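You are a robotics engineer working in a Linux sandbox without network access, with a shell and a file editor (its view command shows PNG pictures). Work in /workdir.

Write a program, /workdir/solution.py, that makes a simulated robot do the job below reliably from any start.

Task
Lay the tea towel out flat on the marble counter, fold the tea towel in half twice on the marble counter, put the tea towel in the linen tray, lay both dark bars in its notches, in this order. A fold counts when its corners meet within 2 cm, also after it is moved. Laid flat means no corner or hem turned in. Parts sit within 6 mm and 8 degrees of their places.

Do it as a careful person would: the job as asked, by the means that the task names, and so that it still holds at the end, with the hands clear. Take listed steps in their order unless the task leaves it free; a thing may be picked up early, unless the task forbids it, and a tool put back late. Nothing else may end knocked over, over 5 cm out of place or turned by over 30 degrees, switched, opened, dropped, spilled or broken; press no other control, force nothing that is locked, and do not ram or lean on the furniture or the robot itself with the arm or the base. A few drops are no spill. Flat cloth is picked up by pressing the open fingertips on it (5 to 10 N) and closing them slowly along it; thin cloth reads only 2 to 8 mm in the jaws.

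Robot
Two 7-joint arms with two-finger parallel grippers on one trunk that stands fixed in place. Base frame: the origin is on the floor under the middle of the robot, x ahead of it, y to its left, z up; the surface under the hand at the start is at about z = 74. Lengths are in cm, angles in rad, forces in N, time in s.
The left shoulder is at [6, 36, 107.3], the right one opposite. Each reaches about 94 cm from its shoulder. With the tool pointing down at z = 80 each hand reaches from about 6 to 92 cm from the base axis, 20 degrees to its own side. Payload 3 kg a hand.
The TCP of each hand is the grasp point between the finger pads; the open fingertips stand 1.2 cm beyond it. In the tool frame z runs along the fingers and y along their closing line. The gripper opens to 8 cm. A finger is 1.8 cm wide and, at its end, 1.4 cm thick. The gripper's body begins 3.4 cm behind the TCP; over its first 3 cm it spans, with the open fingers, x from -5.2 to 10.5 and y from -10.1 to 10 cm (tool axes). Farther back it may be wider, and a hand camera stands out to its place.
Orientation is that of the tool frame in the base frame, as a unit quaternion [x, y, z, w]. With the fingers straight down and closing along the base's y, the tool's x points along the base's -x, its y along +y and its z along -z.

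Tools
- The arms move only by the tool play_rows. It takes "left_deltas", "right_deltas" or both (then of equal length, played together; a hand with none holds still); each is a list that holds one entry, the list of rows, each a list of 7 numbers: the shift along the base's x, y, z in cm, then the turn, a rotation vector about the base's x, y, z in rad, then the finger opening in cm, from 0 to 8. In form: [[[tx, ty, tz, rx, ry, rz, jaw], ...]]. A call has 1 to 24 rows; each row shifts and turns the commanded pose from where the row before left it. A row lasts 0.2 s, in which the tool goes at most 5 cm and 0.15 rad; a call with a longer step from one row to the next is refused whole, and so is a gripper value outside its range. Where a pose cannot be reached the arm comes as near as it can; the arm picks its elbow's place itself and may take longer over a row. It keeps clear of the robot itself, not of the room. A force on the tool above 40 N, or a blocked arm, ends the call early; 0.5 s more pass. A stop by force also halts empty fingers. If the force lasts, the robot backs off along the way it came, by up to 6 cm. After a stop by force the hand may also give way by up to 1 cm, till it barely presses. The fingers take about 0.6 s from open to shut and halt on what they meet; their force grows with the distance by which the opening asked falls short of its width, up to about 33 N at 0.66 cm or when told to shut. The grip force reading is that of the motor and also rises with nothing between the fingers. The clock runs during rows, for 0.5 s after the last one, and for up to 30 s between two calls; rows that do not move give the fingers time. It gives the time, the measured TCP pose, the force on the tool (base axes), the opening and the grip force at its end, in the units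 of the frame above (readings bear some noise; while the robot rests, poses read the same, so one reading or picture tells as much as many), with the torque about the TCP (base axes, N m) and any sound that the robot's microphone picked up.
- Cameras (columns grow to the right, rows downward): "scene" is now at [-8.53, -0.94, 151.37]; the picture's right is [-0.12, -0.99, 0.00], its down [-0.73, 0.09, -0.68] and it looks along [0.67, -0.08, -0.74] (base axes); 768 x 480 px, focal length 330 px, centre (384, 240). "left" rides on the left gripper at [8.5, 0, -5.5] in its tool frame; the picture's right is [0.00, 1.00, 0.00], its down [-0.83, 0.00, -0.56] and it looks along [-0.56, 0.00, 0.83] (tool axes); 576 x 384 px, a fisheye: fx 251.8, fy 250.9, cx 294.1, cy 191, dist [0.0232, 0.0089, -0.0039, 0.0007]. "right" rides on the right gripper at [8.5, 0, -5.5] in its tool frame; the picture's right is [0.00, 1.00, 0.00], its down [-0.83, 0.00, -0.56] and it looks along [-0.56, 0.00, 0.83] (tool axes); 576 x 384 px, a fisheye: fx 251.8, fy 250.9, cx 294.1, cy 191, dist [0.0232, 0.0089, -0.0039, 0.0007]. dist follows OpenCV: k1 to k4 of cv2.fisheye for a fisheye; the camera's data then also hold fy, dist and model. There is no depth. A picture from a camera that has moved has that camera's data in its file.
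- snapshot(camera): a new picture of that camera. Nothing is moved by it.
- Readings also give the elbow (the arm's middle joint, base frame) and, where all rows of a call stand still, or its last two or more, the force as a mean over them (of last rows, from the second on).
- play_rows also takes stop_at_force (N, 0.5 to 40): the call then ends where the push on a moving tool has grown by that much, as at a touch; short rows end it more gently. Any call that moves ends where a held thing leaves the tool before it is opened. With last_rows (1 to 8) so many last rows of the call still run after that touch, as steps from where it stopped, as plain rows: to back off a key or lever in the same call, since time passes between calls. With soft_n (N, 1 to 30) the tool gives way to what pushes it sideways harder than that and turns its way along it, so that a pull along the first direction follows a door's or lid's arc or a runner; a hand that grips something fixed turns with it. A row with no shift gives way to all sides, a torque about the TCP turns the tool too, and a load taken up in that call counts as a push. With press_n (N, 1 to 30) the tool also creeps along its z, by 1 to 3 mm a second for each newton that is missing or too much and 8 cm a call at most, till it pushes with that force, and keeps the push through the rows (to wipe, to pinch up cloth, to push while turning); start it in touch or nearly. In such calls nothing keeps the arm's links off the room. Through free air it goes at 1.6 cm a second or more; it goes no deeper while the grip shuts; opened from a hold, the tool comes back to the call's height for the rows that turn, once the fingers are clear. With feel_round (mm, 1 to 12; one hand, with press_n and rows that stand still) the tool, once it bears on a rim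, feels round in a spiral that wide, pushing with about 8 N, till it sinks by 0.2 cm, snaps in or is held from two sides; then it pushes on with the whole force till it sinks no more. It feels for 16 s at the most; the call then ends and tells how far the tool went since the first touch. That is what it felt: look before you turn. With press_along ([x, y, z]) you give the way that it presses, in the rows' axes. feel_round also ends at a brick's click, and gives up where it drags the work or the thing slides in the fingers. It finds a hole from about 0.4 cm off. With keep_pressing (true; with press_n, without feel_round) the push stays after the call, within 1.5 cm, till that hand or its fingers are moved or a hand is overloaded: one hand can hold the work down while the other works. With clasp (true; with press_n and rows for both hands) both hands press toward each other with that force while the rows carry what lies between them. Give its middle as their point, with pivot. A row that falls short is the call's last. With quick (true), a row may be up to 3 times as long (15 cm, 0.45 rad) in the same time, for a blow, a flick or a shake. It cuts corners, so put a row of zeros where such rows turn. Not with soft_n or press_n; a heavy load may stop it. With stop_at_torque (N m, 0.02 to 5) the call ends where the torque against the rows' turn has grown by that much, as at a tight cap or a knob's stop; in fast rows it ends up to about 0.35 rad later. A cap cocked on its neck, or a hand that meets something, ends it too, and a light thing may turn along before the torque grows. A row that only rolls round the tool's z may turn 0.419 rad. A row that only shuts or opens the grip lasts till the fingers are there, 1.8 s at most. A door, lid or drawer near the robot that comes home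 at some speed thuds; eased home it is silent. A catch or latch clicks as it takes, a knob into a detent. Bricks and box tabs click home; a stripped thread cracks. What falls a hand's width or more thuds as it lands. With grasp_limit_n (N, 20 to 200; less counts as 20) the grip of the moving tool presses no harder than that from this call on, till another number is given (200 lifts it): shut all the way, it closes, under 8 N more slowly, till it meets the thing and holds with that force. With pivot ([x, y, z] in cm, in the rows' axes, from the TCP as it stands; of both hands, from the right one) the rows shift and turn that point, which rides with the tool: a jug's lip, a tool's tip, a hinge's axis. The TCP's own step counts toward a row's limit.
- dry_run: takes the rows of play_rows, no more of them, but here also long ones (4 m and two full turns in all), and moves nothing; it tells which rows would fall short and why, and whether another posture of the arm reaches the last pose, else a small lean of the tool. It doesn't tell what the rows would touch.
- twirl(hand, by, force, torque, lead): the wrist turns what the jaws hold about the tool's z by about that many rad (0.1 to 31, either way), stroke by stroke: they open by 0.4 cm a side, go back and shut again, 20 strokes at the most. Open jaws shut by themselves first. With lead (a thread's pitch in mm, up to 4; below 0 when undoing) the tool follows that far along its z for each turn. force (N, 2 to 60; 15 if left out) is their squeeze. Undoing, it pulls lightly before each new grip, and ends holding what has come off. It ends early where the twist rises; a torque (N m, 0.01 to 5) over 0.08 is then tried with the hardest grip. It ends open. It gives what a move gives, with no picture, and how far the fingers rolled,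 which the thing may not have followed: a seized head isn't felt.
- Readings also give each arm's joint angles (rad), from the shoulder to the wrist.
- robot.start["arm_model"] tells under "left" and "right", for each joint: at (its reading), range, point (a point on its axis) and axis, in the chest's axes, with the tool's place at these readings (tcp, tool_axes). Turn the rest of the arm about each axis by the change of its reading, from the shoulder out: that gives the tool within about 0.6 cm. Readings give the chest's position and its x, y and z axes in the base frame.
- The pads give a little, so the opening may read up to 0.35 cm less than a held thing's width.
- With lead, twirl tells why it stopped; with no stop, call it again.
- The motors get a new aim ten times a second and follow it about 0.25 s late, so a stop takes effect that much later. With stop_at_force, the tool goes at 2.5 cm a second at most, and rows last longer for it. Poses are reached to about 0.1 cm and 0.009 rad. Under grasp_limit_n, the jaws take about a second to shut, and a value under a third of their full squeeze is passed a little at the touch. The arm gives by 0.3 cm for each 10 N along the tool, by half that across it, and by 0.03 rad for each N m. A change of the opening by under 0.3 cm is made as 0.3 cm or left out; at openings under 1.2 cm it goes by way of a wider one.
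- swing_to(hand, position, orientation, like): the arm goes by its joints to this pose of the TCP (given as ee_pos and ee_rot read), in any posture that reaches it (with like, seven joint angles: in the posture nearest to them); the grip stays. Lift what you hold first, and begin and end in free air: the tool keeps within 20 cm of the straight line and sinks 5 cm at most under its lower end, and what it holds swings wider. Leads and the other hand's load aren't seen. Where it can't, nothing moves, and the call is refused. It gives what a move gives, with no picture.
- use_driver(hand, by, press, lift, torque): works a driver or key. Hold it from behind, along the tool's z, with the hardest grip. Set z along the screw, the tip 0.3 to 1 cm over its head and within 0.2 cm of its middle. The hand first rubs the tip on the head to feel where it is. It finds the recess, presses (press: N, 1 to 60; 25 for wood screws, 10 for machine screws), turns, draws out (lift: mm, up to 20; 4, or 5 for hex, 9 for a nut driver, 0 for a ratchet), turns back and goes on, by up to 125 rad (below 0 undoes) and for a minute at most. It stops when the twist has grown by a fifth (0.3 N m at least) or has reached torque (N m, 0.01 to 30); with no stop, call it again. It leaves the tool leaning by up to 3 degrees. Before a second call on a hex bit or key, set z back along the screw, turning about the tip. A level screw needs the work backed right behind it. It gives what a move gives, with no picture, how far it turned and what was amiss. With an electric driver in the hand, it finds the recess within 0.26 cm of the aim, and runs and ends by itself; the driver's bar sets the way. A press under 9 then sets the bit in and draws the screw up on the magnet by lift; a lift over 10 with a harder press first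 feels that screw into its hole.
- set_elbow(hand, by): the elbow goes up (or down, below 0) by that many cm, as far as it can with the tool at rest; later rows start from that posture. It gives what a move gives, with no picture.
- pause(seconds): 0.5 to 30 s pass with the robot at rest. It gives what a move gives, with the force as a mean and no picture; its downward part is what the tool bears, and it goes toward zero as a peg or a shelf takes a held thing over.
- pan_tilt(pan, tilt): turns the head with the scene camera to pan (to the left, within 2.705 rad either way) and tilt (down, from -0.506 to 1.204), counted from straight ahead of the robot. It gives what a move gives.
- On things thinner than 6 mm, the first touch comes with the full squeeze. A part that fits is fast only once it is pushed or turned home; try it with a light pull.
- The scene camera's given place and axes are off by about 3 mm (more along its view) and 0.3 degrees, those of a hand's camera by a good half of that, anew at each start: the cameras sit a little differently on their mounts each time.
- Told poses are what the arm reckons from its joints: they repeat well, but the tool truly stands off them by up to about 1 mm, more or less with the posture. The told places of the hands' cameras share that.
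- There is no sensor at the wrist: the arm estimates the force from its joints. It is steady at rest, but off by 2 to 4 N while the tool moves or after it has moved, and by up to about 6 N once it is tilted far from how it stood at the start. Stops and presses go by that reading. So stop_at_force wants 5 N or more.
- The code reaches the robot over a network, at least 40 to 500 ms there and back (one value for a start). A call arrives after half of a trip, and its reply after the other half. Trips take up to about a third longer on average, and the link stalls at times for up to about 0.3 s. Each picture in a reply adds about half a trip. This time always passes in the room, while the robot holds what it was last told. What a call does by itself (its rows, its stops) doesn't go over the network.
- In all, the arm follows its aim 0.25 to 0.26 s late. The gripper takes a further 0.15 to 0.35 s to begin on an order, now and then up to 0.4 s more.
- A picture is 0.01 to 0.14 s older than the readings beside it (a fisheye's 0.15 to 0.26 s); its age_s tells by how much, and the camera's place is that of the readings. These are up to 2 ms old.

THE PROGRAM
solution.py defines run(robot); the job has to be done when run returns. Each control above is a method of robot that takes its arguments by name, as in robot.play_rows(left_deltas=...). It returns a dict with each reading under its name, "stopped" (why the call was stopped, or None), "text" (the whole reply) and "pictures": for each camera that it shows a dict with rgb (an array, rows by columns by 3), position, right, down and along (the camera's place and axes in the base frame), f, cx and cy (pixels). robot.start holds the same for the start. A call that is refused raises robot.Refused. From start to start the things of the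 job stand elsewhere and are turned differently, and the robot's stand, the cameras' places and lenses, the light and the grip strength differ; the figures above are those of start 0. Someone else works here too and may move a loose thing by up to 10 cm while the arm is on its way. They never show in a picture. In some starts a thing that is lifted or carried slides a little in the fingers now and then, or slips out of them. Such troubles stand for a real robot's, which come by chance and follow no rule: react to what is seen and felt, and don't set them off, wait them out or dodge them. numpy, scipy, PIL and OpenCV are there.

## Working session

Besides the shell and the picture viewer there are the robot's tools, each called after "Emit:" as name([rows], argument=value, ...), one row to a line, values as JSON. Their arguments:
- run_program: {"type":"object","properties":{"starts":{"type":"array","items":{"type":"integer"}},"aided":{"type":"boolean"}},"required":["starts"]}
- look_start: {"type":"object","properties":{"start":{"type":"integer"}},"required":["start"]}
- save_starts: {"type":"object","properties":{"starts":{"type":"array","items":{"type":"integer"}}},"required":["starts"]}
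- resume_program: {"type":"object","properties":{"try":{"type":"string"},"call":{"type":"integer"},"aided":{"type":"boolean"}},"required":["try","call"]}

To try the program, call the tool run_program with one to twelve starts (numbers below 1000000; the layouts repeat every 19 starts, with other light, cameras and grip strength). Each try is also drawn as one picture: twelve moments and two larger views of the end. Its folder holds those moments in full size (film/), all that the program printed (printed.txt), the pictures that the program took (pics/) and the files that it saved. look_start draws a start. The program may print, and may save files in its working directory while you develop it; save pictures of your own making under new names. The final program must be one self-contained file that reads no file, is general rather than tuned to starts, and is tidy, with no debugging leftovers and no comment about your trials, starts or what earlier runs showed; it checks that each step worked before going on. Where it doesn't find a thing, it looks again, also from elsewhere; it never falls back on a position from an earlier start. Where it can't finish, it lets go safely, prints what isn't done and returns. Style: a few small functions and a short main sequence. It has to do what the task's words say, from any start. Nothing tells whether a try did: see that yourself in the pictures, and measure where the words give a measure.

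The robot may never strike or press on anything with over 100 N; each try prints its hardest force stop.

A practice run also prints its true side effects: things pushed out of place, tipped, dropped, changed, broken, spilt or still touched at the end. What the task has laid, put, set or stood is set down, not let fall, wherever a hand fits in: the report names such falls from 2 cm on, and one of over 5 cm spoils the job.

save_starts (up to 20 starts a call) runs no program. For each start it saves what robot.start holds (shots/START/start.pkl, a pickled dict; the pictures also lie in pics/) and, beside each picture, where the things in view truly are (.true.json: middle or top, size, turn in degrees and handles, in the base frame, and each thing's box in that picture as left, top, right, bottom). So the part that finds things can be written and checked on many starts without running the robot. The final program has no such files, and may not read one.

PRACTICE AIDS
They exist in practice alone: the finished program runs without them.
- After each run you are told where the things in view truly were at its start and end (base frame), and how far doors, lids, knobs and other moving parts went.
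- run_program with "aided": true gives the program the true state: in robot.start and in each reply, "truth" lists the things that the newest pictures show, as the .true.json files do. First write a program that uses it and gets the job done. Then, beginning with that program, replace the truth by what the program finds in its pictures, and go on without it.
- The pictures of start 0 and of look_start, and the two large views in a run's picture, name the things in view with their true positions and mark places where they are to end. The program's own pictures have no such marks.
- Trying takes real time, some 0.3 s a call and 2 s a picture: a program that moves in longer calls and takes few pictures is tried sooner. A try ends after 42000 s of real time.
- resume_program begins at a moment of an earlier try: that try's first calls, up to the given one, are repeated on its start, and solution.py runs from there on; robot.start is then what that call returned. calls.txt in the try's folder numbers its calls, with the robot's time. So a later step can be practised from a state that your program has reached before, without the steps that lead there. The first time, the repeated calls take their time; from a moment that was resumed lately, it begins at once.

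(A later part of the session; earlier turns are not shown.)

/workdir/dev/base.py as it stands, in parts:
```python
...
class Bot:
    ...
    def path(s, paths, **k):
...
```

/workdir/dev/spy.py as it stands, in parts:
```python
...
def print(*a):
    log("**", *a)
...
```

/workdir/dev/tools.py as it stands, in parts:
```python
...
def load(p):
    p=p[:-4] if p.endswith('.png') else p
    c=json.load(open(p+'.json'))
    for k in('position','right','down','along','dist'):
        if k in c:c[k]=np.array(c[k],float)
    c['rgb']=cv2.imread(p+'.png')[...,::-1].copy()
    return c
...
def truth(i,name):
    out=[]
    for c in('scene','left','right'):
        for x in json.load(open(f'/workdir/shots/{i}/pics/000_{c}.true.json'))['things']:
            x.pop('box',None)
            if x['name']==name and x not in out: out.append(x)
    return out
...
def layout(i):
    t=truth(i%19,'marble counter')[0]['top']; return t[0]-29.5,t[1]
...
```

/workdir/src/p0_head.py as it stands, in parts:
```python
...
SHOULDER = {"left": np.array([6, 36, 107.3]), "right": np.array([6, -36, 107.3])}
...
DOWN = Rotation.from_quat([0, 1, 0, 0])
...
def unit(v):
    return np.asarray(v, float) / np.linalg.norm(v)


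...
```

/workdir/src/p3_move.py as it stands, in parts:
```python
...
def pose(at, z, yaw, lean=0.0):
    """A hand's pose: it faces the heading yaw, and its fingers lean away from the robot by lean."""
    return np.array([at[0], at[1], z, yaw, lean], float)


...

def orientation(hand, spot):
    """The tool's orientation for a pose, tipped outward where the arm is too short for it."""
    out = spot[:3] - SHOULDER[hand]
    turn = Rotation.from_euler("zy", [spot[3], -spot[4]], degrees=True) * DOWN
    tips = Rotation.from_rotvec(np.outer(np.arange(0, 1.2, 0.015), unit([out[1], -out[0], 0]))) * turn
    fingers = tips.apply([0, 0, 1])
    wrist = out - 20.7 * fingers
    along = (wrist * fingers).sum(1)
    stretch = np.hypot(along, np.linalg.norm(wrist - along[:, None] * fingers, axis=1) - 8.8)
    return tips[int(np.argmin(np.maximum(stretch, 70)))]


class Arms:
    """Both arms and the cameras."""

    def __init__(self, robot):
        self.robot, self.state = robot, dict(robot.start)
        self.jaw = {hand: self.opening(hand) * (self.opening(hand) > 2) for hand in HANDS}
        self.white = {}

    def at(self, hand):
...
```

```bash
cd /workdir && cat src/p5_fold.py src/p6_bars.py; cat dev/spy.py dev/f1.py dev/build.sh
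```

```text
# ---------------------------------------------------------------- folding

def check_size(quad, length, width, slack):
    if np.abs(sides(quad) - [length, width] * 2).max() > slack:
        raise Trouble("the fold is not even")
    return quad


def hem_middle(near, far, side):
    """Where the short hem on the left (1) or right (-1) is pinched to fold the towel."""
    along = -side * left_of(unit(far.at - near.at))
    return Edge((near.at + far.at) / 2 + 2.5 * along, along, np.zeros(2))


def fold_once(arms, site, corners):
    """Lift the towel by the middles of its short hems and lay it down doubled, with the open edge to the robot."""
    ends = {"left": (corners[0], corners[3], 1), "right": (corners[1], corners[2], -1)}
    arms.jaw.update(left=4.8, right=4.8)
    arms.move(**{hand: [over(hand, hem_middle(*end), 92)] for hand, end in ends.items()})
    for hand, (near, far, side) in ends.items():
        cloth = Cloth(arms.look(hand), site)
        ends[hand] = refit(cloth, near), refit(cloth, far), side
    arms.pinch(4.8, 7, **{hand: hem_middle(*end) for hand, end in ends.items()})
    left, right = arms.at("left"), arms.at("right")
    span, x = np.linalg.norm(left - right), max(site.front - 2, NEAREST - 2)
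    arms.move(step=3, **abreast(site.lane, span, ((left[0] + right[0]) / 2, 94), (x, 94)))
    arms.rest(1)
    arms.move(step=2.5, **abreast(site.lane, span, (x + 5, 90.5), (x + 13, 87.5), (x + 19, 83), (x + 23, 76.8)))
    arms.release(6, *HANDS)


def see_strip(arms, site):
    arms.move(right=[parked(site, "right")])
    cloth = view(arms, site, "left", (max(site.front - 2, NEAREST - 2) + 16, site.lane), 103, TOP + 0.4)
    return check_size(in_order(outline(cloth), way(0)), LONG + 0.6, SHORT / 2 + 0.4, 2.2)


def fold_end(arms, strip, side):
    """Fold the strip's left (1) or right (-1) end on to the other, if the pinch there catches both layers."""
    across = left_of(unit(strip[1] - strip[0]))
    start, end = [near + 8.5 * unit(far - near) for near, far in (strip[[0, 3]], strip[[1, 2]])][::side]
    along = unit(end - start)
    at = lambda point, onward, z: pose(point + onward * along, z, heading(across))
    arms.pinch(5.3, 10, left=Edge(start, across, along))
    depth = (arms.at("left")[:2] - start) @ along
    arms.move(step=2.5, left=[at(start, depth + 3, 80)])
    if arms.opening("left") < 0.34:
        arms.move(step=2, left=[at(start, depth, 76.6)])
        arms.release(7, "left")
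        return False
    arms.move(step=2.5, left=[at(start, depth + 9, 87), at(start, depth + 20, 91), at(end, -depth - 11, 87),
                              at(end, -depth - 4, 81), at(end, 0.1 - depth, 76.6)])
    arms.release(7, "left")
    return True


def fold_again(arms, site, side):
    """Fold the strip, from the given side if its layers can be caught there, and tell from which side it was."""
    for side in (side, -side, side):
        if fold_end(arms, see_strip(arms, site), side):
            return side
    raise Trouble("the pinch catches one layer only")


# ---------------------------------------------------------------- into the tray

def see_tray(arms, site):
    """The tray's pose, and the picture that shows it."""
    arms.jaw["right"] = 8
    for x, y in ((11, -86), (14, -78), (14, -94), (22, -86)):
        arms.move(right=[pose((site.front + x, site.left + y), 106, 0)])
        pic = arms.look("right")
        for tray in find_boxes(pic, site, TRAY_BOX):
            return tray, pic
    raise Trouble("the tray does not show")


def slide_to_edge(arms, site, side):
    """Slide the folded towel till its four corners stand out over the counter's front edge; give their y."""
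    goal, inward = np.array([site.front - OVERHANG, site.lane - 9]), way(52 * side)
    at = (max(site.front - 2, NEAREST - 2) + 14, site.lane - 13 * side)
    for _ in range(4):
        quad = outline(view(arms, site, "left", at, 99, TOP + 0.9), site.front + 1)
        quad = check_size(in_order(quad, way(heading(inward) - 52 * side)), LONG / 2 + 0.3, SHORT / 2 + 0.5, 2.5)
        corner, opposite = quad[[1, 3] if side > 0 else [0, 2]]
        inward = unit(opposite - corner)
        if abs(corner[0] - goal[0]) < 0.5 and abs(heading(inward)) < 8:
            return corner[1]
        shift, turn = goal + 12 * way(0) - corner - 12 * inward, -heading(inward)
        count = min(20, 3 + int(max(np.linalg.norm(shift) / 1.3, abs(turn) / 5)))
        arms.jaw["left"] = 8
        arms.touch_down(left=pose(corner + 12 * inward, TOUCH, -turn / 2))
        arms.press(4, left=[[*shift / count, 0, 0, 0, np.radians(turn) / count, 8]] * count)
        arms.rise("left")
        at, inward = goal + (14, 0), way(0)
    raise Trouble("the towel does not slide to the edge")


def take_corners(arms, site, y):
    """Scoop the overhanging corners up with the lower finger, grip them by their faces and lift the towel."""
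    lean = np.clip(65 - 2.3 * (41 - site.front), 40, 65)
    fingers, upward = way(lean - 90), way(lean)
    scoop = np.array([(-4.5, -4.4, 8), (-1.2, -4.4, 8), (-1.3, -3.4, 7), (-1.6, -2.3, 6), (-1.9, -1.3, 5), (-1.9, -0.5, 4),
                      (-1.2, -0.3, 3.4), (-0.6, -0.2, 2.8), (-0.6, 0, 2), (-0.6, 0.1, 1.4)])
    tips, widths = scoop[:, :2], scoop[:, 2]
    tips[:-3, 1] = np.maximum(tips[:-3, 1], 2.1 - widths[:-3] * upward[1])
    path = tips + (site.front, TOP) - 1.2 * fingers + widths[:, None] / 2 * upward
    spot = lambda x, z, tilt=lean: pose((x, y), z, 90, tilt)
    arms.jaw["right"] = 8
    arms.move(left=[parked(site, "left")] * 2, right=[spot(site.front + 8, 94, 0), spot(path[0, 0], 82)])
    arms.move(step=2, right=[spot(*path[0]), spot(*path[1])])
    arms.play({"right": [[dx, 0, dz, 0, 0, 0, w] for (dx, dz), w in zip(np.diff(path[1:], axis=0), widths[2:])]})
    arms.grip(0, "right")
    if arms.opening("right") < 0.34:
        arms.grip(4, "right")
        arms.move(step=2, right=[spot(*path[-1] - 5 * fingers)])
        raise Trouble("the grip missed the corners")
    arms.move(step=2.5, right=[spot(site.front, 81, lean - 10), spot(site.front + 5, 93, 20), spot(site.front + 14, 104, 0)])


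def lay_in_tray(arms, tray, side):
    """Lay the towel down along its diagonal, so that the held corners end in the tray's far right corner."""
    back = way(tray.angle + 142)
    at = lambda distance, z: pose(tray.at + (distance - 14.25) * back + 0.8 * way(tray.angle + 90), z,
                                  tray.angle - 38 - 90 * side)
    arms.move(step=3, right=[at(36, 106), at(36, 102.5)])
    arms.rest(0.5)
    arms.move(step=2, right=[at(27, 100), at(17, 93), at(10, 85), at(7, 80.5)])
    arms.feel(10, right=[at(5, 77.5)])
    arms.slip_off(-3.3 * back, "right")


def check_stowed(arms, site):
    """Make sure that the towel lies folded in the tray."""
    tray, _ = see_tray(arms, site)
    quad = outline(view(arms, site, "right", tray.at - (2, 0), 100, TOP + 1.7))
    check_size(in_order(quad, way(tray.angle)), SHORT / 2 + 0.5, LONG / 2 + 0.3, 2)
    if np.linalg.norm(quad.mean(0) - tray.at) > 3.5:
        raise Trouble("the towel is not in the tray")


def stow_towel(arms, site):
    """Spread the towel, fold it twice and put it in the tray, starting over where a step goes wrong."""
    for _ in range(TRIES):
        try:
            corners = spread(arms, site)
            fold_once(arms, site, corners)
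            side = fold_again(arms, site, 1 if shear(corners) > 0 else -1)
            y = slide_to_edge(arms, site, side)
            tray, _ = see_tray(arms, site)
            take_corners(arms, site, y)
            lay_in_tray(arms, tray, side)
            return check_stowed(arms, site)
        except Trouble as trouble:
            print("Starting over with the towel:", trouble)
            put_down(arms, site)
    raise Trouble("the towel is not folded and in the tray, and no bar is laid")


# ---------------------------------------------------------------- the bars

def over_bar(bar, z):
    return pose(bar.at, z, bar.angle)


def take_bar(arms, site, bar, bottom):
    """Look at a bar again from close by and grip it by its middle; give where it lay."""
    arms.jaw["right"] = 3.1
    arms.move(right=[pose(bar.at - 3 * way(bar.angle), 94, bar.angle)])
    if bottom == TOP:
        bar = fit_box(arms.look("right"), bar_box(bottom), bar)
        if not bar:
            raise Trouble("the bar is no longer where it was")
    spot = over_bar(bar._replace(at=bar.at - 0.2 * way(bar.angle - 90)), bottom + GRIP_HEIGHT)
    arms.move(right=[raised(spot, 84), raised(spot, max(79.5, spot[2] + 3))])
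    if arms.feel(10, right=[spot]) and arms.at("right")[2] > spot[2] + 0.5:
        raise Trouble("something is in the fingers' way")
    arms.grip(0, "right")
    if abs(arms.opening("right") - BAR[1]) > 0.4:
        raise Trouble("the grip missed the bar")
    return bar


def seat_bar(arms, line):
    """Lower the held bar into a pair of notches, feeling for them where it comes down on the rim."""
    seated, clear = NOTCH_FLOOR + GRIP_HEIGHT, RIM + GRIP_HEIGHT + 1.2
    wiggle = [[*way(line.angle + 90) * 0.15 * x, 0, 0, 0, 0.02 * turn, 0]
              for x, turn in ((1, 0), (-2, 0), (1, 0), (0, 1), (0, -1), (0, -1), (0, 1))]
    for miss in (0, 0.35, -0.35, 0.7, -0.7, 0):
        spot = over_bar(line._replace(at=line.at + miss * way(line.angle - 90)), clear)
        arms.move(step=3, right=[arms.here("right", clear), spot])
        if not arms.feel(6, right=[raised(spot, seated - 0.8)]):
            break
        if arms.at("right")[2] > seated + 0.35:
            arms.press(5, right=wiggle)
        if arms.at("right")[2] < seated + 0.35:
            return
    raise Trouble("the bar does not find the notches")


def move_bar(arms, site, bar, bottom, line):
    """Bring a bar into a pair of notches, or else set it back down."""
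    try:
        bar = take_bar(arms, site, bar, bottom)
        seat_bar(arms, line)
    except Trouble as trouble:
        print("Laying a bar again:", trouble)
        if arms.holds("right"):
            with suppress(Trouble):
                arms.move(step=3, right=[arms.here("right", 82), over_bar(bar, 82)])
                arms.feel(6, right=[over_bar(bar, bottom + GRIP_HEIGHT - 0.5)])
    arms.release(3.1, "right")


def stray_bars(pic, site, tray, filled):
    """The bars that lie in no notch, each with the height of its underside, the one nearest to the robot first."""
    in_tray = lambda bar: np.abs([(bar.at - tray.at) @ way(tray.angle + turn) / size
                                  for turn, size in zip((0, 90), TRAY)]).max() < 0.5
    loose = [(bar, TOP) for bar in find_boxes(pic, site, bar_box(TOP)) if not in_tray(bar)
             and all(abs((bar.at - line.at) @ way(tray.angle)) > 5 for line in filled)]
    fallen = [(bar, NOTCH_FLOOR - 0.3) for bar in find_boxes(pic, site, bar_box(NOTCH_FLOOR)) if in_tray(bar)
              and all(np.linalg.norm(bar.at - line.at) > 3 for line in filled)]
    return sorted(loose, key=lambda found: found[0].at[0]) + fallen


def lay_bars(arms, site):
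    """Lay a bar in each pair of notches, looking after each one."""
    for _ in range(ROUNDS):
        tray, pic = see_tray(arms, site)
        lines = [notch_line(tray, end) for end in (1, -1)]
        shifts = [bar_shift(pic, line) for line in lines]
        filled = [line for line, shift in zip(lines, shifts) if shift is not None]
        for line, shift in zip(lines, shifts):
            if shift is None:
                for bar, bottom in stray_bars(pic, site, tray, filled)[:1]:
                    move_bar(arms, site, bar, bottom, line)
                break
            if abs(shift) > 0.4:
                move_bar(arms, site, line._replace(at=line.at + shift * way(line.angle)), NOTCH_FLOOR, line)
                break
        else:
            return
    raise Trouble("the bars are not both in their notches")


def run(robot):
    arms = Arms(robot)
    try:
        site = survey(arms)
        stow_towel(arms, site)
        lay_bars(arms, site)
        print("The towel lies folded in the tray, under both bars.")
    except Trouble as trouble:
        print("Not done:", trouble)
        with suppress(Trouble):
            arms.release(4, *HANDS)


# ---- dev wrapper
import builtins, os, sys, traceback, json
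START = int(os.getcwd().split("start")[-1]) if "start" in os.getcwd() else 0
def log(*a):
    with open("log.txt", "a") as f: builtins.print(*a, file=f)
def print(*a):
    log("**", *a)
R = lambda v, n=1: str(np.round(np.asarray(v, float), n).tolist()).replace(", ", ",")
class Spy:
    def __init__(s, robot): s.r = robot; s.start = robot.start; s.Refused = robot.Refused; s.n = 0; s.seen = {}; s.truth = robot.start.get("truth")
    def __getattr__(s, name):
        def f(**k):
            r = getattr(s.r, name)(**k); s.n += 1
            who = ">".join(fr.name for fr in traceback.extract_stack()[:-1] if fr.filename == f.__code__.co_filename and fr.name not in ("run", "_run", "play", "trial", "stow_towel", "g", "pinch_corners", "<listcomp>", "<dictcomp>", "<module>"))
            line = f"{s.n} [{r.get('t', 0):.0f}] {who}"
            if name == "snapshot": line += " " + k["camera"]
            else:
                for h in HANDS:
                    if h + "_deltas" in k: line += f" {h[0].upper()}{R(r[h + '_ee_pos'])} F{np.round(r[h + '_force']).astype(int).tolist()} o{r[h + '_opening']}".replace(", ", ",")
                if r.get("stopped"): line += " STOP " + r["stopped"][:70]
            s.truth = r.get("truth") or s.truth
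            new = {}
            for t in r.get("truth") or []:
                if t["name"] == "tea towel": new["T"] = f"{t['own_corners']} {t['lies_open']} {t['top_z']}".replace(", ", ",")
                if t["name"] == "linen tray" and "centre" in t: new["Y"] = R(t["centre"] + [t["yaw"]])
                if t["name"] == "dark bar": new["B"] = (new.get("B", "") + " " + R(t["centre"] + [t["yaw"], t["tilt"]])).strip()
            for key, v in new.items():
                if v != s.seen.get(key): line += f"\n      {key} " + v
                s.seen[key] = v
            log(line)
            return r
        return f
_find = find_corners
def find_corners(cloth, limit=0.2):
    cs = _find(cloth, 0.14)
    log("   corners", [(np.round(c.at, 1).tolist(), round(heading(c.long)), c.reds, round(float(c.misfit), 3)) for c in cs[:6]])
    return [c for c in cs if c.misfit < limit]
def spied(name, show, only=lambda caller: True):
    inner = globals()[name]
    def g(*a, **k):
        r = inner(*a, **k)
        if only(sys._getframe(1).f_code.co_name): log("   " + name, show(r, *a))
        return r
    globals()[name] = g
P = lambda p: p and R(np.r_[p.at, p.angle], 2)
spied("fit_corner", lambda c, *a: f"{R(c.at)} {round(heading(c.long))} {c.reds} {c.misfit:.3f}", lambda caller: caller != "find_corners")
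spied("in_order", lambda q, *a: f"{R(q)} sides {R(sides(q))}")
spied("find_boxes", lambda r, pic, c, box: f"{box.size} {box.bottom} " + " ".join(map(P, r)))
spied("fit_box", lambda r, *a: P(r), lambda caller: caller != "find_boxes")
spied("bar_shift", lambda r, *a: r and round(r, 2))
spied("survey", lambda r, *a: R(r))
spied("lies_flat", lambda r, site, cloth, cs: f"{r} sides {R(sides(np.array([c.at for c in cs])))} shear {shear(cs):.2f}")
_run = globals().get("run")
def run(robot):
    try: (globals().get("trial") or _run)(Spy(robot))
    except Exception:
        log("** " + traceback.format_exc()[-400:].replace("\n", " "))


TRIES, ROUNDS = 1, 7
def trial(robot):
    global ROUNDS
    arms = Arms(robot)
    site = survey(arms)
    try: stow_towel(arms, site)
    except Trouble as trouble: print("Not done:", trouble)
    ROUNDS = 5
    arms.move(left=[parked(site, "left")])
    try: lay_bars(arms, site)
    except Trouble as trouble: print("Not done:", trouble)
#!/bin/bash
# build.sh [experiment]  -> solution.py ; "final" leaves the wrapper out
cd /workdir
if [ "$1" = final ]; then cat src/p*.py > solution.py; else cat src/p*.py dev/spy.py ${1:+dev/$1.py} > solution.py; fi
python -m py_compile solution.py && wc -l solution.py
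```

```bash
cd /workdir && ls; ls dev; cat dev/tools.py dev/t_sheet2.py dev/story.py dev/tv.py dev/tt.py; python dev/story.py 42 60 9 | head -40
```

```text
__pycache__
dev
old
pics
runs
shots
solution.py
src
start0
v
base.py
build.sh
crop.py
dry.py
e1.py
e10.py
e2.py
e3.py
e4.py
e5.py
e6.py
e7.py
e8.py
e9.py
f1.py
last.py
pics.py
pinches.py
sheet.py
smoke.py
spy.py
story.py
t2.py
t3.py
t4.py
t_card.py
t_corner.py
t_sheet.py
t_sheet2.py
t_tray.py
tools.py
tt.py
tv.py
var.sh
x1.py
x10.py
x11.py
x12.py
x13.py
x14.py
x2.py
x3.py
x4.py
x5.py
x6.py
x7.py
x8.py
x9.py
import cv2,numpy as np,json,pickle,glob,os,sys
def proj(c,P):
    d=np.asarray(P,float)-c['position']
    x,y,z=d@c['right'],d@c['down'],d@c['along']
    if 'dist' in c:
        r=np.maximum(np.hypot(x,y),1e-9);th=np.arctan2(r,z);k=c['dist']
        td=th*(1+k[0]*th**2+k[1]*th**4+k[2]*th**6+k[3]*th**8)
        return np.stack([c['cx']+c['f']*td*x/r,c['cy']+c['fy']*td*y/r],-1)
    return np.stack([c['cx']+c['f']*x/z,c['cy']+c['f']*y/z],-1)
def load(p):
    p=p[:-4] if p.endswith('.png') else p
    c=json.load(open(p+'.json'))
    for k in('position','right','down','along','dist'):
        if k in c:c[k]=np.array(c[k],float)
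    c['rgb']=cv2.imread(p+'.png')[...,::-1].copy()
    return c
def top(c,x0,x1,y0,y1,s,z=74.1):
    X,Y=np.meshgrid(x1-np.arange(int((x1-x0)*s))/s,y1-np.arange(int((y1-y0)*s))/s,indexing='ij')
    uv=proj(c,np.stack([X,Y,np.full_like(X,z)],-1)).astype('f')
    return cv2.remap(c['rgb'][...,::-1].copy(),uv[...,0],uv[...,1],cv2.INTER_CUBIC)
def truth(i,name):
    out=[]
    for c in('scene','left','right'):
        for x in json.load(open(f'/workdir/shots/{i}/pics/000_{c}.true.json'))['things']:
            x.pop('box',None)
            if x['name']==name and x not in out: out.append(x)
    return out
def grid(ims,n):
    h=max(i.shape[0] for i in ims);w=max(i.shape[1] for i in ims)
    ims=[cv2.copyMakeBorder(i,0,h-i.shape[0],0,w-i.shape[1],0) for i in ims]
    while len(ims)%n: ims.append(ims[0]*0)
    return np.vstack([np.hstack(ims[i:i+n]) for i in range(0,len(ims),n)])
def picpath(spec):
    """'14.1.8' -> picture of call 8 in run 14, start 1"""
    r,s,c=map(int,spec.split('.')); d=f'/workdir/runs/{r:03d}_start{s}'
    looks=[int(l.split()[0]) for l in open(d+'/log.txt') if '>look ' in l or ' look ' in l]
    ps=sorted((p for p in glob.glob(d+'/pics/*.png') if not os.path.basename(p).startswith('000')),key=lambda p:int(os.path.basename(p).split('_')[0]))
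    return ps[len(ps)-len(looks)+looks.index(c)]
def true_corners(spec):
    r,s,c=map(int,spec.split('.')); T=None; seen=False
    for l in open(f'/workdir/runs/{r:03d}_start{s}/log.txt'):
        if l[0].isdigit():
            if seen: break
            seen=int(l.split()[0])==c
        if l.startswith('      T'): T=np.array(eval(l.split()[1]))
    return T
def layout(i):
    t=truth(i%19,'marble counter')[0]['top']; return t[0]-29.5,t[1]
def survey_white(spec,cam):
    r,s,c=map(int,spec.split('.'))
    ds=[d for d in sorted(glob.glob(f'/workdir/runs/*_start{s}')) if int(os.path.basename(d)[:3])<=r and glob.glob(d+f'/pics/00[45]_{cam}.png')]
    return load(glob.glob(ds[-1]+f'/pics/00[45]_{cam}.png')[0])['rgb']
import sys,time;sys.path.insert(0,'/workdir/dev')
from tools import *
exec(''.join(open(f).read() for f in sorted(glob.glob('/workdir/src/p[012]*.py'))))
for spec in sys.argv[1:]:
    s=int(spec.split('.')[1]); F,cy=layout(s); path=picpath(spec); c=load(path); pic=balanced(c,marble_white(survey_white(spec,path[:-4].split('_')[-1])))
    cloth=Cloth(pic,Counter(F,cy+50.5)); sh=fit_sheet(cloth,F); T=true_corners(spec)
    P,Q=np.array([1,-1,-1,1]),np.array([-1,-1,1,1]); q=sh.at(22.5*P,17.5*Q); T=T[[np.linalg.norm(T[:,:2]-x,axis=1).argmin() for x in q]]
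    short=np.linalg.norm(q-sh.at(16.5*P,11.5*Q),axis=1)-8.49
    tips=cloth.at(cv2.GaussianBlur(cloth.tone,(0,0),1.2),sh.at(21.85*P,16.75*Q))
    print(spec,f'{sh.flaw:.2f}','short',short.round(1),'tip',tips.round(2),'q-T',(q-T[:,:2]).round(1).tolist(),'mid',(sh.at([22.5,-22.5],[0,0])-(T[[0,1],:2]+T[[3,2],:2])/2).round(1).tolist())
import sys,re,glob,numpy as np
# one line a try: the sequence of steps with outcomes
def errs(T,k):
    d=lambda a,b: np.linalg.norm(T[a]-T[b])
    if k==1: return f'{d(0,3):.1f},{d(1,2):.1f}'
    return f'{max(d(a,b) for a in range(4) for b in range(a)):.1f}'
sel=sys.argv[3:] 
for d in sorted(glob.glob(f'runs/{int(sys.argv[1]):03d}_start*'),key=lambda s:int(s.split('start')[1])):
    if sel and d.split('start')[1] not in sel: continue
    L=open(d+'/log.txt').read().split('\n'); T=None; out=[]; last=''; pend=None
    for i,l in enumerate(L):
        if l.startswith('      T'): T=np.array(eval(l.split()[1])); op=l.split()[2]
        elif l.startswith('**'):
            m=re.sub(r'np\.float64|array','',l[3:]); out.append('{'+(m[-70:] if 'Error' in m or 'Trouble' in m else re.sub('^[^:]*: (the )?','',m)[:int(sys.argv[2]) if len(sys.argv)>2 else 30])+'}')
        elif l.startswith('   lies_flat'): out.append(f"flat?{l.split()[1][0]}({l.split()[-1]},{op})")
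        elif l.startswith('   in_order'):
            k=1 if 'see_strip' in last else 2
            out.append(f"{'strip' if k==1 else 'tray' if 'stowed' in last else 'pack'}{n}={errs(T,k)}")
        elif l[:1].isdigit():
            n,t,who=l.split()[:3]
            if re.search(r'pinch>grip$',who):
                s=''
                for h,p,o in re.findall(r' ([LR])(\[[^]]*\]) F\S+ o([\d.]+)',l):
                    p=np.array(eval(p)); k=np.linalg.norm(T-p,axis=1).argmin(); s+=f'{h}c{k}({np.linalg.norm((T[k]-p)[:2]):.0f},{o})' if 'fold' not in who else f'{h}{o}'
                out.append(f"{n}{'tail' if 'tail' in who else ''}:{s}")
            for w,c in (('trail','~'),('lay_diagonal','△'),('lay_flat','LAY'),('shake_out','SHAKE'),('square_up','SQ'),('fold_once','F1'),('fold_end','F2'),('take_corners','CLAMP'),('take_bar','BAR')):
                if w in who and w not in last: out.append(c)
            if 'STOP' in l and 'feel' not in who: out.append(f"!{n}:{l.split('STOP')[1].split(':')[-1][:22]}")
            last=who
    print(d[9:].replace('start','s'),t,' '.join(out))
import sys;sys.path.insert(0,'/workdir/dev')
from tools import *
# tv.py cols scale spec...  : plan views of the towel's place
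ims=[]
for spec in sys.argv[3:]:
    s=int(spec.split('.')[1]); F,cy=layout(s); c=load(picpath(spec)); lane=np.clip(cy+16.5,8,21)
    im=top(c,F-7,F+43,lane-32,lane+32,float(sys.argv[2])); im=np.clip(im.astype('f')*200/np.percentile(im,80),0,255).astype('u1')
    cv2.putText(im,spec,(4,14),0,.5,(0,200,0),2); ims.append(im)
cv2.imwrite('/workdir/v/a.png',grid(ims,int(sys.argv[1])))
import sys,numpy as np
# tt.py run start from to [regex]: calls with the towel's corners after them
import re
r,s,a,b=map(int,sys.argv[1:5]); pat=sys.argv[5] if len(sys.argv)>5 else ''
rows=[]
for l in open(f'/workdir/runs/{r:03d}_start{s}/log.txt'):
    if l[0].isdigit(): rows.append([int(l.split()[0]),l.strip(),rows[-1][2] if rows else None])
    elif l.startswith('      T'): rows[-1][2]=l.strip()[2:]
for n,l,t in rows:
    if a<=n<=b and re.search(pat,l):
        T=np.array(eval(t.split()[0])); w=l.split()
        print(n,'>'.join(w[2].split('>')[-2:]),' '.join(x for x in w[3:] if x[0] in 'LRo')[:70],'|',t,'sh%.1f'%(np.linalg.norm(T[1]-T[3])-np.linalg.norm(T[0]-T[2])))
s9 [263] 14:Lc0(2,0.66) !14: the force on the tool ~ 23tail:Rc2(4,0.33) △ ~ 42tail:Rc2(2,0.24) △ 56:Rc1(2,0.27) LAY 74:Lc0(3,0.0) 78:Lc0(3,0.0) !81: the force on the tool 82:Lc0(4,0.99) ~ 93tail:Rc2(2,0.24) △ 107:Rc1(2,0.27) LAY {left hand did not get where it was sent} {left hand did not get where it was sent} {towel is not folded and in the tray, and no bar is laid} {ent") <run_path>.Trouble: the left hand did not get where it was sent }
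```

```bash
cd /workdir && python dev/tt.py 42 9 56 70 | cut -c1-260; grep -n "survey (\|   survey" runs/042_start*/log.txt; python - <<'E'
import sys;sys.path.insert(0,'dev')
from tools import *
for i in range(19):
    F,cy=layout(i)
    names=set()
    for c in('scene','left','right'):
        for x in json.load(open(f'/workdir/shots/{i}/pics/000_{c}.true.json'))['things']:
            if x['name'] not in ('tea towel','marble counter','dark bar','linen tray') and x['name'] not in names:
                names.add(x['name']); x.pop('box',None)
                if 'leaflet' in x['name']: print(i,round(F,1),round(cy,1),x)
print(names)
E
```

```text
56 pinch>grip R[44.4,14.8,75.4] o0.27 | [[57.5,48.0,80.3],[43.4,13.5,74.1],[56.5,-7.2,74.1],[43.4,27.6,74.1]] 0.42 80.9 sh-41.5
57 rise>move L[57.6,47.0,84.0] o0.27 R[44.2,14.7,83.6] o0.27 | [[57.5,48.0,83.1],[43.2,13.4,82.3],[53.9,-6.4,74.1],[43.1,27.6,74.1]] 0.4 83.7 sh-38.9
58 lay_flat>move L[49.3,35.4,114.9] o0.27 R[49.4,0.6,114.9] o0.27 | [[49.2,36.4,114.1],[49.3,-1.0,113.6],[48.8,-4.2,81.3],[47.1,39.3,81.8]] 0.18 115.0 sh-0.8
59 lay_flat>feel L[49.3,38.7,115.0] o0.27 R[49.1,-2.7,115.1] o0.27 | [[49.2,39.6,114.1],[49.1,-4.3,113.8],[48.7,-5.2,81.2],[47.3,39.2,81.5]] 0.1 115.2 sh-1.4
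60 lay_flat>move L[71.8,38.6,110.6] o0.27 R[71.8,-2.7,110.5] o0.27 | [[71.9,39.5,109.7],[72.0,-4.3,109.2],[71.2,-4.8,76.6],[74.0,37.6,77.1]] 0.15 110.7 sh-2.5
61 lay_flat>rest  | [[71.8,39.5,109.7],[72.0,-4.3,109.2],[71.8,-4.9,76.5],[72.4,38.2,77.0]] 0.14 110.6 sh-2.1
62 lay_flat>move L[36.8,38.6,76.3] o0.27 R[36.8,-2.6,76.2] o0.27 | [[36.8,39.5,75.4],[36.7,-4.2,74.9],[68.2,-4.5,74.3],[67.4,39.0,74.1]] 0.88 76.4 sh-1.1
63 slip_off>grip L[36.8,38.6,76.3] o1.38 R[36.8,-2.6,76.2] o1.35 | [[36.2,39.4,75.5],[36.1,-4.1,75.1],[68.2,-4.5,74.3],[67.4,39.0,74.1]] 0.89 76.5 sh-1.1
64 lay_flat>slip_off L[32.3,38.6,76.3] o1.38 R[32.3,-2.6,76.3] o1.35 | [[31.8,39.4,75.5],[34.3,-5.0,72.5],[68.1,-4.1,74.5],[65.4,40.7,74.1]] 0.95 75.8 sh-1.4
65 rise>move L[37.9,38.6,88.0] o1.38 R[37.9,-2.6,88.0] o1.35 | [[37.4,39.4,87.2],[34.1,-1.0,70.7],[66.3,-3.4,74.2],[64.7,41.7,74.1]] 0.89 87.5 sh-0.6
66 overview>move R[45.3,-26.1,104.0] o1.35 | [[37.4,39.4,87.2],[34.1,-1.0,70.7],[66.3,-3.4,74.2],[64.7,41.7,74.1]] 0.89 87.5 sh-0.6
67 view>move L[47.3,20.0,107.0] o1.38 | [[34.0,41.3,69.6],[35.0,-3.0,70.6],[66.2,-3.4,74.4],[64.7,41.7,74.1]] 0.9 74.8 sh-1.5
68 see_cloth>look  | [[33.9,41.3,69.6],[34.8,-3.0,70.6],[66.2,-3.4,74.4],[64.7,41.7,74.1]] 0.9 74.8 sh-1.5
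69 spread_by_corner>move L[35.7,41.2,87.1] o6.0 | [[33.6,41.3,69.6],[34.9,-3.0,70.6],[66.2,-3.4,74.4],[64.7,41.7,74.1]] 0.9 74.8 sh-1.7
70 spread_by_corner>look  | [[33.6,41.3,69.6],[34.9,-3.0,70.6],[66.2,-3.4,74.4],[64.7,41.7,74.1]] 0.9 74.8 sh-1.7
runs/042_start0/log.txt:9:   survey [45.2,42.0,82.8,8.0]
runs/042_start1/log.txt:9:   survey [35.5,51.8,72.0,17.8]
runs/042_start10/log.txt:9:   survey [45.5,51.2,83.2,17.2]
runs/042_start11/log.txt:9:   survey [40.0,37.0,85.0,8.0]
runs/042_start13/log.txt:9:   survey [50.5,51.0,90.2,17.0]
runs/042_start14/log.txt:9:   survey [45.2,56.5,81.3,21.0]
runs/042_start15/log.txt:9:   survey [50.5,56.8,88.7,21.0]
runs/042_start2/log.txt:9:   survey [40.5,46.5,79.9,12.5]
runs/042_start4/log.txt:9:   survey [40.5,47.2,80.7,13.2]
runs/042_start6/log.txt:9:   survey [40.2,36.8,79.7,8.0]
runs/042_start7/log.txt:9:   survey [30.8,37.0,72.1,8.0]
runs/042_start9/log.txt:9:   survey [35.2,52.0,65.6,18.0]
1 35.4 1.0 {'name': 'mailer leaflet', 'centre': [78.6, 12.8, 88.7], 'size': [42.0, 12.6, 29.3], 'yaw': -93.0, 'tilt': 0, 'foot_top_z': [74.0, 103.3]}
4 40.5 -4.0 {'name': 'mailer leaflet', 'centre': [87.5, -2.2, 88.7], 'size': [42.0, 12.6, 29.3], 'yaw': -99.0, 'tilt': 0, 'foot_top_z': [74.0, 103.3]}
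5 45.5 -9.0 {'name': 'mailer leaflet', 'centre': [93.9, 4.0, 88.7], 'size': [42.0, 12.6, 29.3], 'yaw': -86.0, 'tilt': 0, 'foot_top_z': [74.0, 103.3]}
6 40.5 -14.0 {'name': 'mailer leaflet', 'centre': [86.4, -7.9, 88.7], 'size': [42.0, 12.6, 29.3], 'yaw': -98.0, 'tilt': 0, 'foot_top_z': [74.0, 103.3]}
8 40.4 -4.0 {'name': 'mailer leaflet', 'centre': [83.2, 5.1, 88.7], 'size': [42.0, 12.6, 29.3], 'yaw': -91.0, 'tilt': 0, 'foot_top_z': [74.0, 103.3]}
9 35.4 1.0 {'name': 'mailer leaflet', 'centre': [77.1, 3.1, 88.7], 'size': [42.0, 12.6, 29.3], 'yaw': -77.0, 'tilt': 0, 'foot_top_z': [74.0, 103.3]}
10 45.4 1.0 {'name': 'mailer leaflet', 'centre': [92.6, 14.0, 88.7], 'size': [42.0, 12.6, 29.3], 'yaw': -85.0, 'tilt': 0, 'foot_top_z': [74.0, 103.3]}
12 40.4 1.0 {'name': 'mailer leaflet', 'centre': [89.1, 0.5, 88.7], 'size': [42.0, 12.6, 29.3], 'yaw': -80.0, 'tilt': 0, 'foot_top_z': [74.0, 103.3]}
14 45.4 6.0 {'name': 'mailer leaflet', 'centre': [89.5, 16.8, 88.7], 'size': [42.0, 12.6, 29.3], 'yaw': -84.0, 'tilt': 0, 'foot_top_z': [74.0, 103.3]}
17 40.5 -4.0 {'name': 'mailer leaflet', 'centre': [86.6, 6.6, 88.7], 'size': [42.0, 12.6, 29.3], 'yaw': -77.0, 'tilt': 0, 'foot_top_z': [74.0, 103.3]}
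set()
```

View /workdir/shots/9/pics/000_scene.png

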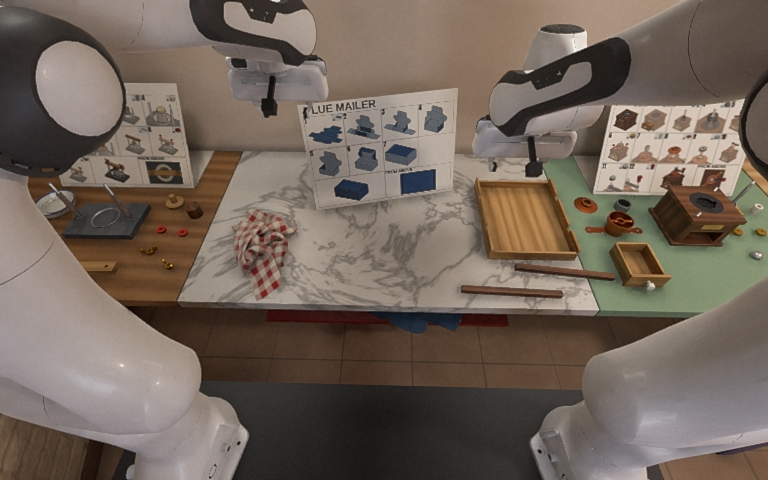

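```bash
cd /workdir && python - <<'E'
import sys;sys.path.insert(0,'dev')
from tools import *
way=lambda a:np.array([np.cos(np.radians(a)),np.sin(np.radians(a))])
def out(p,c,a,size):
    d=np.abs([(p-c)@way(a),(p-c)@way(a+90)])-np.array(size)/2
    return np.linalg.norm(np.maximum(d,0))
for i in range(19):
    F,cy=layout(i); B=sorted(truth(i,'dark bar'),key=lambda b:b['centre'][0]); Y=truth(i,'linen tray')[0]
    if len(B)!=2: print(i,len(B)); continue
    c=[np.array(b['centre'][:2]) for b in B]; y=np.array(Y['centre'][:2])
    print(i,[( round(k[0]-F,1),round(k[1]-cy,1),b['yaw']) for k,b in zip(c,B)],'tray',Y['yaw'],'gap bar',[round(out(c[k],c[1-k],B[1-k]['yaw'],(24.4,1.6)),1) for k in (0,1)],'gap tray',[round(out(k,y,Y['yaw'],(28,22.8)),1) for k in c])
E
grep -h "take_bar>feel\|take_bar>grip" runs/042_start{0,4,13}/log.txt | cut -c1-170 | head -30
```

```text
148 [357] lay_bars>move_bar>take_bar>feel R[51.3,-43.1,75.7] F[1,0,2] o3.16
149 [358] lay_bars>move_bar>take_bar>grip R[51.3,-43.1,75.7] F[1,0,2] o1.51
159 [378] lay_bars>move_bar>take_bar>feel R[56.4,-46.9,76.6] F[-1,1,3] o3.11 STOP stopped in row 8 (right hand): the force on the tool changed by as muc
167 [392] lay_bars>move_bar>take_bar>feel R[56.3,-47.0,76.4] F[0,0,2] o3.13 STOP stopped in row 8 (right hand): the force on the tool changed by as muc
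175 [406] lay_bars>move_bar>take_bar>feel R[56.3,-46.9,76.4] F[-1,1,3] o3.07 STOP stopped in row 8 (right hand): the force on the tool changed by as muc
183 [420] lay_bars>move_bar>take_bar>feel R[56.3,-47.0,76.3] F[0,1,2] o3.15 STOP stopped in row 8 (right hand): the force on the tool changed by as muc
141 [353] lay_bars>move_bar>take_bar>feel R[46.0,-43.0,75.7] F[0,0,1] o3.1
142 [355] lay_bars>move_bar>take_bar>grip R[46.0,-43.0,75.7] F[-1,0,1] o1.54
151 [373] lay_bars>move_bar>take_bar>feel R[45.9,-43.0,75.7] F[-1,0,1] o3.1
152 [374] lay_bars>move_bar>take_bar>grip R[45.9,-43.0,75.7] F[-1,-1,2] o1.54
161 [393] lay_bars>move_bar>take_bar>feel R[45.7,-42.9,75.6] F[-1,1,2] o3.16
162 [394] lay_bars>move_bar>take_bar>grip R[45.7,-42.9,75.6] F[-1,1,3] o1.54
172 [419] lay_bars>move_bar>take_bar>feel R[51.3,-41.7,76.3] F[-2,-1,2] o3.1 STOP stopped in row 8 (right hand): the force on the tool changed by as muc
180 [436] lay_bars>move_bar>take_bar>feel R[51.2,-42.0,76.2] F[-4,0,2] o3.07 STOP stopped in row 8 (right hand): the force on the tool changed by as muc
245 [702] lay_bars>move_bar>take_bar>feel R[55.1,-30.2,75.8] F[-3,-2,1] o3.11
246 [704] lay_bars>move_bar>take_bar>grip R[55.1,-30.2,75.8] F[-2,-2,1] o1.52
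255 [722] lay_bars>move_bar>take_bar>feel R[57.3,-30.7,76.8] F[-3,-2,1] o3.11 STOP stopped in row 8 (right hand): the force on the tool changed by as muc
263 [738] lay_bars>move_bar>take_bar>feel R[57.4,-30.7,76.8] F[-2,-1,3] o3.11 STOP stopped in row 8 (right hand): the force on the tool changed by as muc
271 [756] lay_bars>move_bar>take_bar>feel R[57.3,-30.6,76.8] F[-1,0,1] o3.15 STOP stopped in row 7 (right hand): the force on the tool changed by as muc
279 [772] lay_bars>move_bar>take_bar>feel R[57.4,-30.6,76.8] F[-4,-2,0] o3.15 STOP stopped in row 8 (right hand): the force on the tool changed by as mucTraceback (most recent call last):
  File "<stdin>", line 10, in <module>
KeyError: 'centre'
```

```bash
cd /workdir && python - <<'E'
import sys;sys.path.insert(0,'dev')
from tools import *
way=lambda a:np.array([np.cos(np.radians(a)),np.sin(np.radians(a))])
def out(p,c,a,size):
    d=np.abs([(p-c)@way(a),(p-c)@way(a+90)])-np.array(size)/2
    return np.linalg.norm(np.maximum(d,0))
for i in range(19):
    F,cy=layout(i); B=sorted(truth(i,'dark bar'),key=lambda b:b['centre'][0]); Y=[t for t in truth(i,'linen tray') if 'centre' in t]
    if len(B)!=2 or not Y: print(i,len(B),truth(i,'linen tray')[:1]); continue
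    Y=Y[0]; c=[np.array(b['centre'][:2]) for b in B]; y=np.array(Y['centre'][:2])
    print(i,[(float(round(k[0]-F,1)),float(round(k[1]-cy,1)),b['yaw']) for k,b in zip(c,B)],'tray',Y['yaw'],(y-(F,cy)).round(1),'gap bar',np.round([out(c[k],c[1-k],B[1-k]['yaw'],(24.4,1.6)) for k in (0,1)],1),'gap tray',np.round([out(k,y,Y['yaw'],(28,22.8)) for k in c],1))
E
grep -h "^      [YB]" runs/042_start13/log.txt | head
```

```text
0 [(6.0, -33.7, -93.0), (11.0, -37.5, -92.0)] tray -90.0 [ 28. -38.] gap bar [4.3 4.4] gap tray [10.6  5.6]
1 [(5.7, -31.4, -88.0), (10.4, -36.5, -91.0)] tray -90.0 [ 28.1 -38. ] gap bar [4.  3.7] gap tray [11.   6.3]
2 [(5.2, -28.2, -95.0), (10.0, -33.3, -91.0)] tray -90.0 [ 28.1 -38. ] gap bar [4.1 4.4] gap tray [11.5  6.7]
3 [(3.1, -34.6, -92.0), (8.9, -36.6, -79.0)] tray -90.0 [ 28. -38.] gap bar [4.5 5.1] gap tray [13.5  7.7]
4 [(5.7, -38.7, -90.0), (10.8, -37.4, -88.0)] tray -90.0 [ 28. -38.] gap bar [4.3 4.3] gap tray [10.9  5.8]
5 [(4.8, -37.6, -90.0), (9.9, -41.1, 94.0)] tray -90.0 [ 28. -38.] gap bar [4.  4.3] gap tray [11.8  6.7]
6 [(3.9, -35.2, -87.0), (9.2, -37.8, -95.0)] tray -90.0 [ 28. -38.] gap bar [4.7 4.4] gap tray [12.7  7.4]
7 [(3.9, -36.7, -100.0), (9.7, -37.5, -90.0)] tray -90.0 [ 28. -38.] gap bar [5.  5.1] gap tray [12.7  6.9]
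8 [(3.6, -36.4, -94.0), (9.6, -34.5, -91.0)] tray -90.0 [ 28.1 -38. ] gap bar [5.2 5.1] gap tray [13.1  7.1]
9 [(3.7, -30.6, -92.0), (9.9, -45.2, -96.0)] tray -90.0 [ 28.1 -38. ] gap bar [7.1 6.3] gap tray [13.   6.8]
10 [(2.5, -32.1, -93.0), (9.9, -26.4, 82.0)] tray -90.0 [ 28.1 -38. ] gap bar [5.7 6.3] gap tray [14.2  6.8]
11 [(4.0, -24.0, 82.0), (9.2, -36.7, -90.0)] tray -90.0 [ 28.1 -38. ] gap bar [4.4 6.1] gap tray [12.7  7.5]
12 [(4.4, -38.4, -93.0), (10.7, -38.2, -95.0)] tray -90.0 [ 28.1 -38. ] gap bar [5.5 5.5] gap tray [12.3  6. ]
13 [(5.0, -31.2, -90.0), (9.6, -38.9, -91.0)] tray -90.0 [ 28.1 -38. ] gap bar [3.9 3.8] gap tray [11.7  7.1]
14 [(5.1, -32.4, -93.0), (9.1, -36.7, -90.0)] tray -90.0 [ 28.1 -38. ] gap bar [3.2 3.4] gap tray [11.6  7.6]
15 [(5.0, -25.7, -96.0), (10.8, -38.0, -91.0)] tray -90.0 [ 28.1 -38. ] gap bar [5.2 6.3] gap tray [11.7  5.9]
16 [(2.9, -37.7, -94.0), (8.8, -29.9, -98.0)] tray -90.0 [ 28.1 -38. ] gap bar [4.  4.5] gap tray [13.8  7.9]
17 [(4.5, -36.8, -95.0), (10.4, -37.0, 92.0)] tray -90.0 [ 28. -38.] gap bar [5.1 5.1] gap tray [12.1  6.2]
18 [(4.2, -38.7, -96.0), (10.1, -29.6, -87.0)] tray -90.0 [ 28.1 -38. ] gap bar [5.6 4.1] gap tray [12.5  6.6]
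      B [55.4,-30.2,74.8,-90.0,0.0] [60.0,-37.9,74.8,-91.0,0.0]
      Y [78.5,-37.0,76.3,-90.0]
      B [55.1,-30.2,74.8,-90.0,0.0] [60.0,-37.9,74.8,-91.0,0.0]
      B [57.5,-30.6,74.8,-93.0,0.0] [60.1,-37.9,74.8,-91.0,0.0]
      B [57.5,-30.6,74.8,-93.0,0.0] [60.0,-37.9,74.8,-91.0,0.0]
      B [57.5,-30.6,74.8,-93.0,0.0] [60.1,-37.9,74.8,-91.0,0.0]
```

```bash
cd /workdir && python - <<'E'
import re
def sub(path, old, new, count=1):
    s=open(path).read(); assert old in s, (path, old[:50]); open(path,'w').write(s.replace(old,new,count))

# ---- moving
sub('src/p3_move.py','''"""A hand's pose: it faces the heading yaw, and its fingers lean away from the robot by lean."""''',
 '''"""A hand's pose: it faces the heading yaw, and its fingers point to the right of straight down by lean."""''')
s=open('src/p3_move.py').read()
a=s.index('def orientation'); b=s.index('class Arms')
s=s[:a]+'''def orientation(hand, spot):
    """The tool's orientation for a pose, tipped outward where the arm is too short for it and inward where cramped."""
    out, angles = spot[:3] - SHOULDER[hand], np.arange(-40, 80) * 0.015
    turn = Rotation.from_euler("xz", [-spot[4], spot[3]], degrees=True) * DOWN
    tips = Rotation.from_rotvec(np.outer(angles, unit([out[1], -out[0], 0]))) * turn
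    fingers = tips.apply([0, 0, 1])
    wrist = out - 20.7 * fingers
    along = (wrist * fingers).sum(1)
    stretch = np.hypot(along, np.linalg.norm(wrist - along[:, None] * fingers, axis=1) - 8.8)
    strain = np.abs(stretch - np.clip(stretch, np.clip(spot[2] - 58, 19, 27), 70))
    return tips[int(np.argmin(strain + 0.5 * np.abs(angles)))]


'''+s[b:]
open('src/p3_move.py','w').write(s)
E
cat dev/smoke.py; cat dev/dry.py | head -30; cat dev/t_sheet.py
```

```text
import sys;sys.path.insert(0,'/workdir/dev')
from tools import *
os.chdir('/tmp'); 
if os.path.exists('log.txt'): os.remove('log.txt')
exec(open('/workdir/solution.py').read())
class Fake:
    class Refused(Exception): pass
    def __init__(s):
        s.start=pickle.load(open('/workdir/shots/10/start.pkl','rb')); s.st={k:v for k,v in s.start.items() if k!='pictures'}; s.pics=[]; s.hold=0.5; s.t=0
    def play_rows(s,**k):
        n=set()
        for h in HANDS:
            if h+'_deltas' in k:
                rows=np.array(k[h+'_deltas'][0]); n.add(len(rows)); assert 1<=len(rows)<=24 and rows.shape[1]==7
                assert np.linalg.norm(rows[:,:3],axis=1).max()<=5 and np.linalg.norm(rows[:,3:6],axis=1).max()<=.15 and 0<=rows[:,6].min()<=rows[:,6].max()<=8
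                s.st[h+'_ee_pos']=(np.array(s.st[h+'_ee_pos'])+rows[:,:3].sum(0)).tolist(); r=Rotation.from_quat(s.st[h+'_ee_rot'])
                for x in rows: r=Rotation.from_rotvec(x[3:6])*r
                s.st[h+'_ee_rot']=r.as_quat().tolist(); s.st[h+'_opening']=max(rows[-1,6],s.hold)
        assert len(n)==1; s.t+=.2*n.pop()+.5
        return {**s.st,'stopped':None,'t':s.t}
    def pause(s,seconds): return {**s.st,'stopped':None}
    def snapshot(s,camera):
        p=s.pics.pop(0) if len(s.pics)>1 else s.pics[0]
        return {'pictures':{camera:load(p)}}
f=Fake(); arms=Arms(Spy(f)); site=Site(45.2,51.2,84.5,14.2)
for h in HANDS: arms.white[h]=marble_white(load(glob.glob(f'/workdir/runs/016_start10/pics/00[45]_{h}.png')[0])['rgb'])
def attempt(fn,*a,pics=None):
    if pics: f.pics=['/workdir/runs/'+p for p in pics]
    try:
        r=fn(*a); builtins.print(fn.__name__,'ok',str(r)[:100].replace('\n',' ')); return r
    except Trouble as e: builtins.print(fn.__name__,'Trouble',e)
builtins.print(sorted(os.listdir('/workdir/runs/016_start10/pics'))[::2],sorted(os.listdir('/workdir/runs/038_start10/pics'))[::2])
a='016_start10/pics/'
attempt(survey,arms,pics=[a+'001_scene',a+'004_left',a+'005_right'])
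cl=attempt(overview,arms,site,pics=[a+'009_left']); cs=find_corners(cl,.12)
attempt(spread_by_corner,arms,site,cs[0],pics=[a+'011_left',a+'035_right'])
attempt(shake_out,arms,site,cl)
for p in ('074_left','089_left','099_left'):
    cl=attempt(overview,arms,site,pics=[a+p]); cs=find_corners(cl,.12); hems=long_hems(cs); builtins.print(len(cs),len(hems))
    if len(hems)>1:
        four=hems[0]+hems[-1][::-1]; lies_flat(site,cl,four)
        attempt(square_up,arms,site,four); attempt(spread_by_hem,arms,site,hems[0]); attempt(fold_once,arms,site,four); break
attempt(fold_again,arms,site,-1,pics=['038_start10/pics/075_left'])
attempt(slide_to_edge,arms,site,-1,pics=['038_start10/pics/101_left'])
tray,pic=attempt(see_tray,arms,site,pics=['038_start10/pics/130_right'])
attempt(take_corners,arms,site,5.0)
for side in (1,-1): attempt(lay_in_tray,arms,tray,side)
attempt(check_stowed,arms,site)
attempt(lay_bars,arms,site)
attempt(put_down,arms,site)
import sys,re,glob
for l in open(sorted(glob.glob('runs/*'))[-1]+'/log.txt'):
    if l.startswith('DRY'):
        a,_,b=re.split(r' (right|left|all|every|Every|All|both|refused)',l[4:].strip(),1) if re.search(r' (right|left|all|every|Every|All|both|refused)',l) else (l[4:].strip(),'','')
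        m=re.search(r'row ([\d, ]+) \(row \d+: (.{0,32}).*short by ([\d.]+) cm and ([\d.]+)',b)
        print(a,'|',*(m.groups() if m else ['ok' if 'short' not in b else b[:80]]))
import sys,time;sys.path.insert(0,'/workdir/dev')
from tools import *
exec(''.join(open(f).read() for f in sorted(glob.glob('/workdir/src/p[012]*.py'))))
ims=[]
for spec in sys.argv[2:]:
    s=int(spec.split('.')[1]); F,cy=layout(s); path=picpath(spec); c=load(path); pic=balanced(c,marble_white(survey_white(spec,path[:-4].split('_')[-1])))
    cloth=Cloth(pic,Counter(F,cy+50.5)); t=time.time()
    try: sh=fit_sheet(cloth,F)
    except Trouble as e: print(spec,e); continue
    q=sh.at([22.5,-22.5,-22.5,22.5],[-17.5,-17.5,17.5,17.5]); T=true_corners(spec)
    err,spots=fit_sheet.debug; m=np.sqrt(ndimage.gaussian_filter(err**2,1.5)); i,j=np.unravel_index(m.argmax(),m.shape)
    print(spec,f'{time.time()-t:.1f}s flaw {sh.flaw:.2f} at {i*.4-23.2:.0f},{j*.4-18.2:.0f} std {err.std():.3f}',sides(q).round(1),[round(float(np.linalg.norm(T[:,:2]-x,axis=1).min()),1) for x in q],T[:,2])
    uv=proj(c,np.c_[spots,np.full(len(spots),74.1)]).astype('f').reshape(*err.shape,2)
    uv=cv2.resize(uv,None,fx=3,fy=3); a=cv2.remap(c['rgb'][...,::-1].copy(),uv[...,0],uv[...,1],cv2.INTER_CUBIC); a=np.clip(a*(200/np.percentile(a,80)),0,255).astype('u1')
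    a[...,0]=np.maximum(a[...,0],cv2.resize(np.clip((m-.14)*2500,0,255).astype('u1'),None,fx=3,fy=3))
    a=np.ascontiguousarray(a.transpose(1,0,2)[::-1,::-1]); cv2.putText(a,spec,(40,60),0,.6,(0,120,0),2); ims.append(a)
cv2.imwrite('/workdir/v/a.png',grid(ims,int(sys.argv[1])))
```

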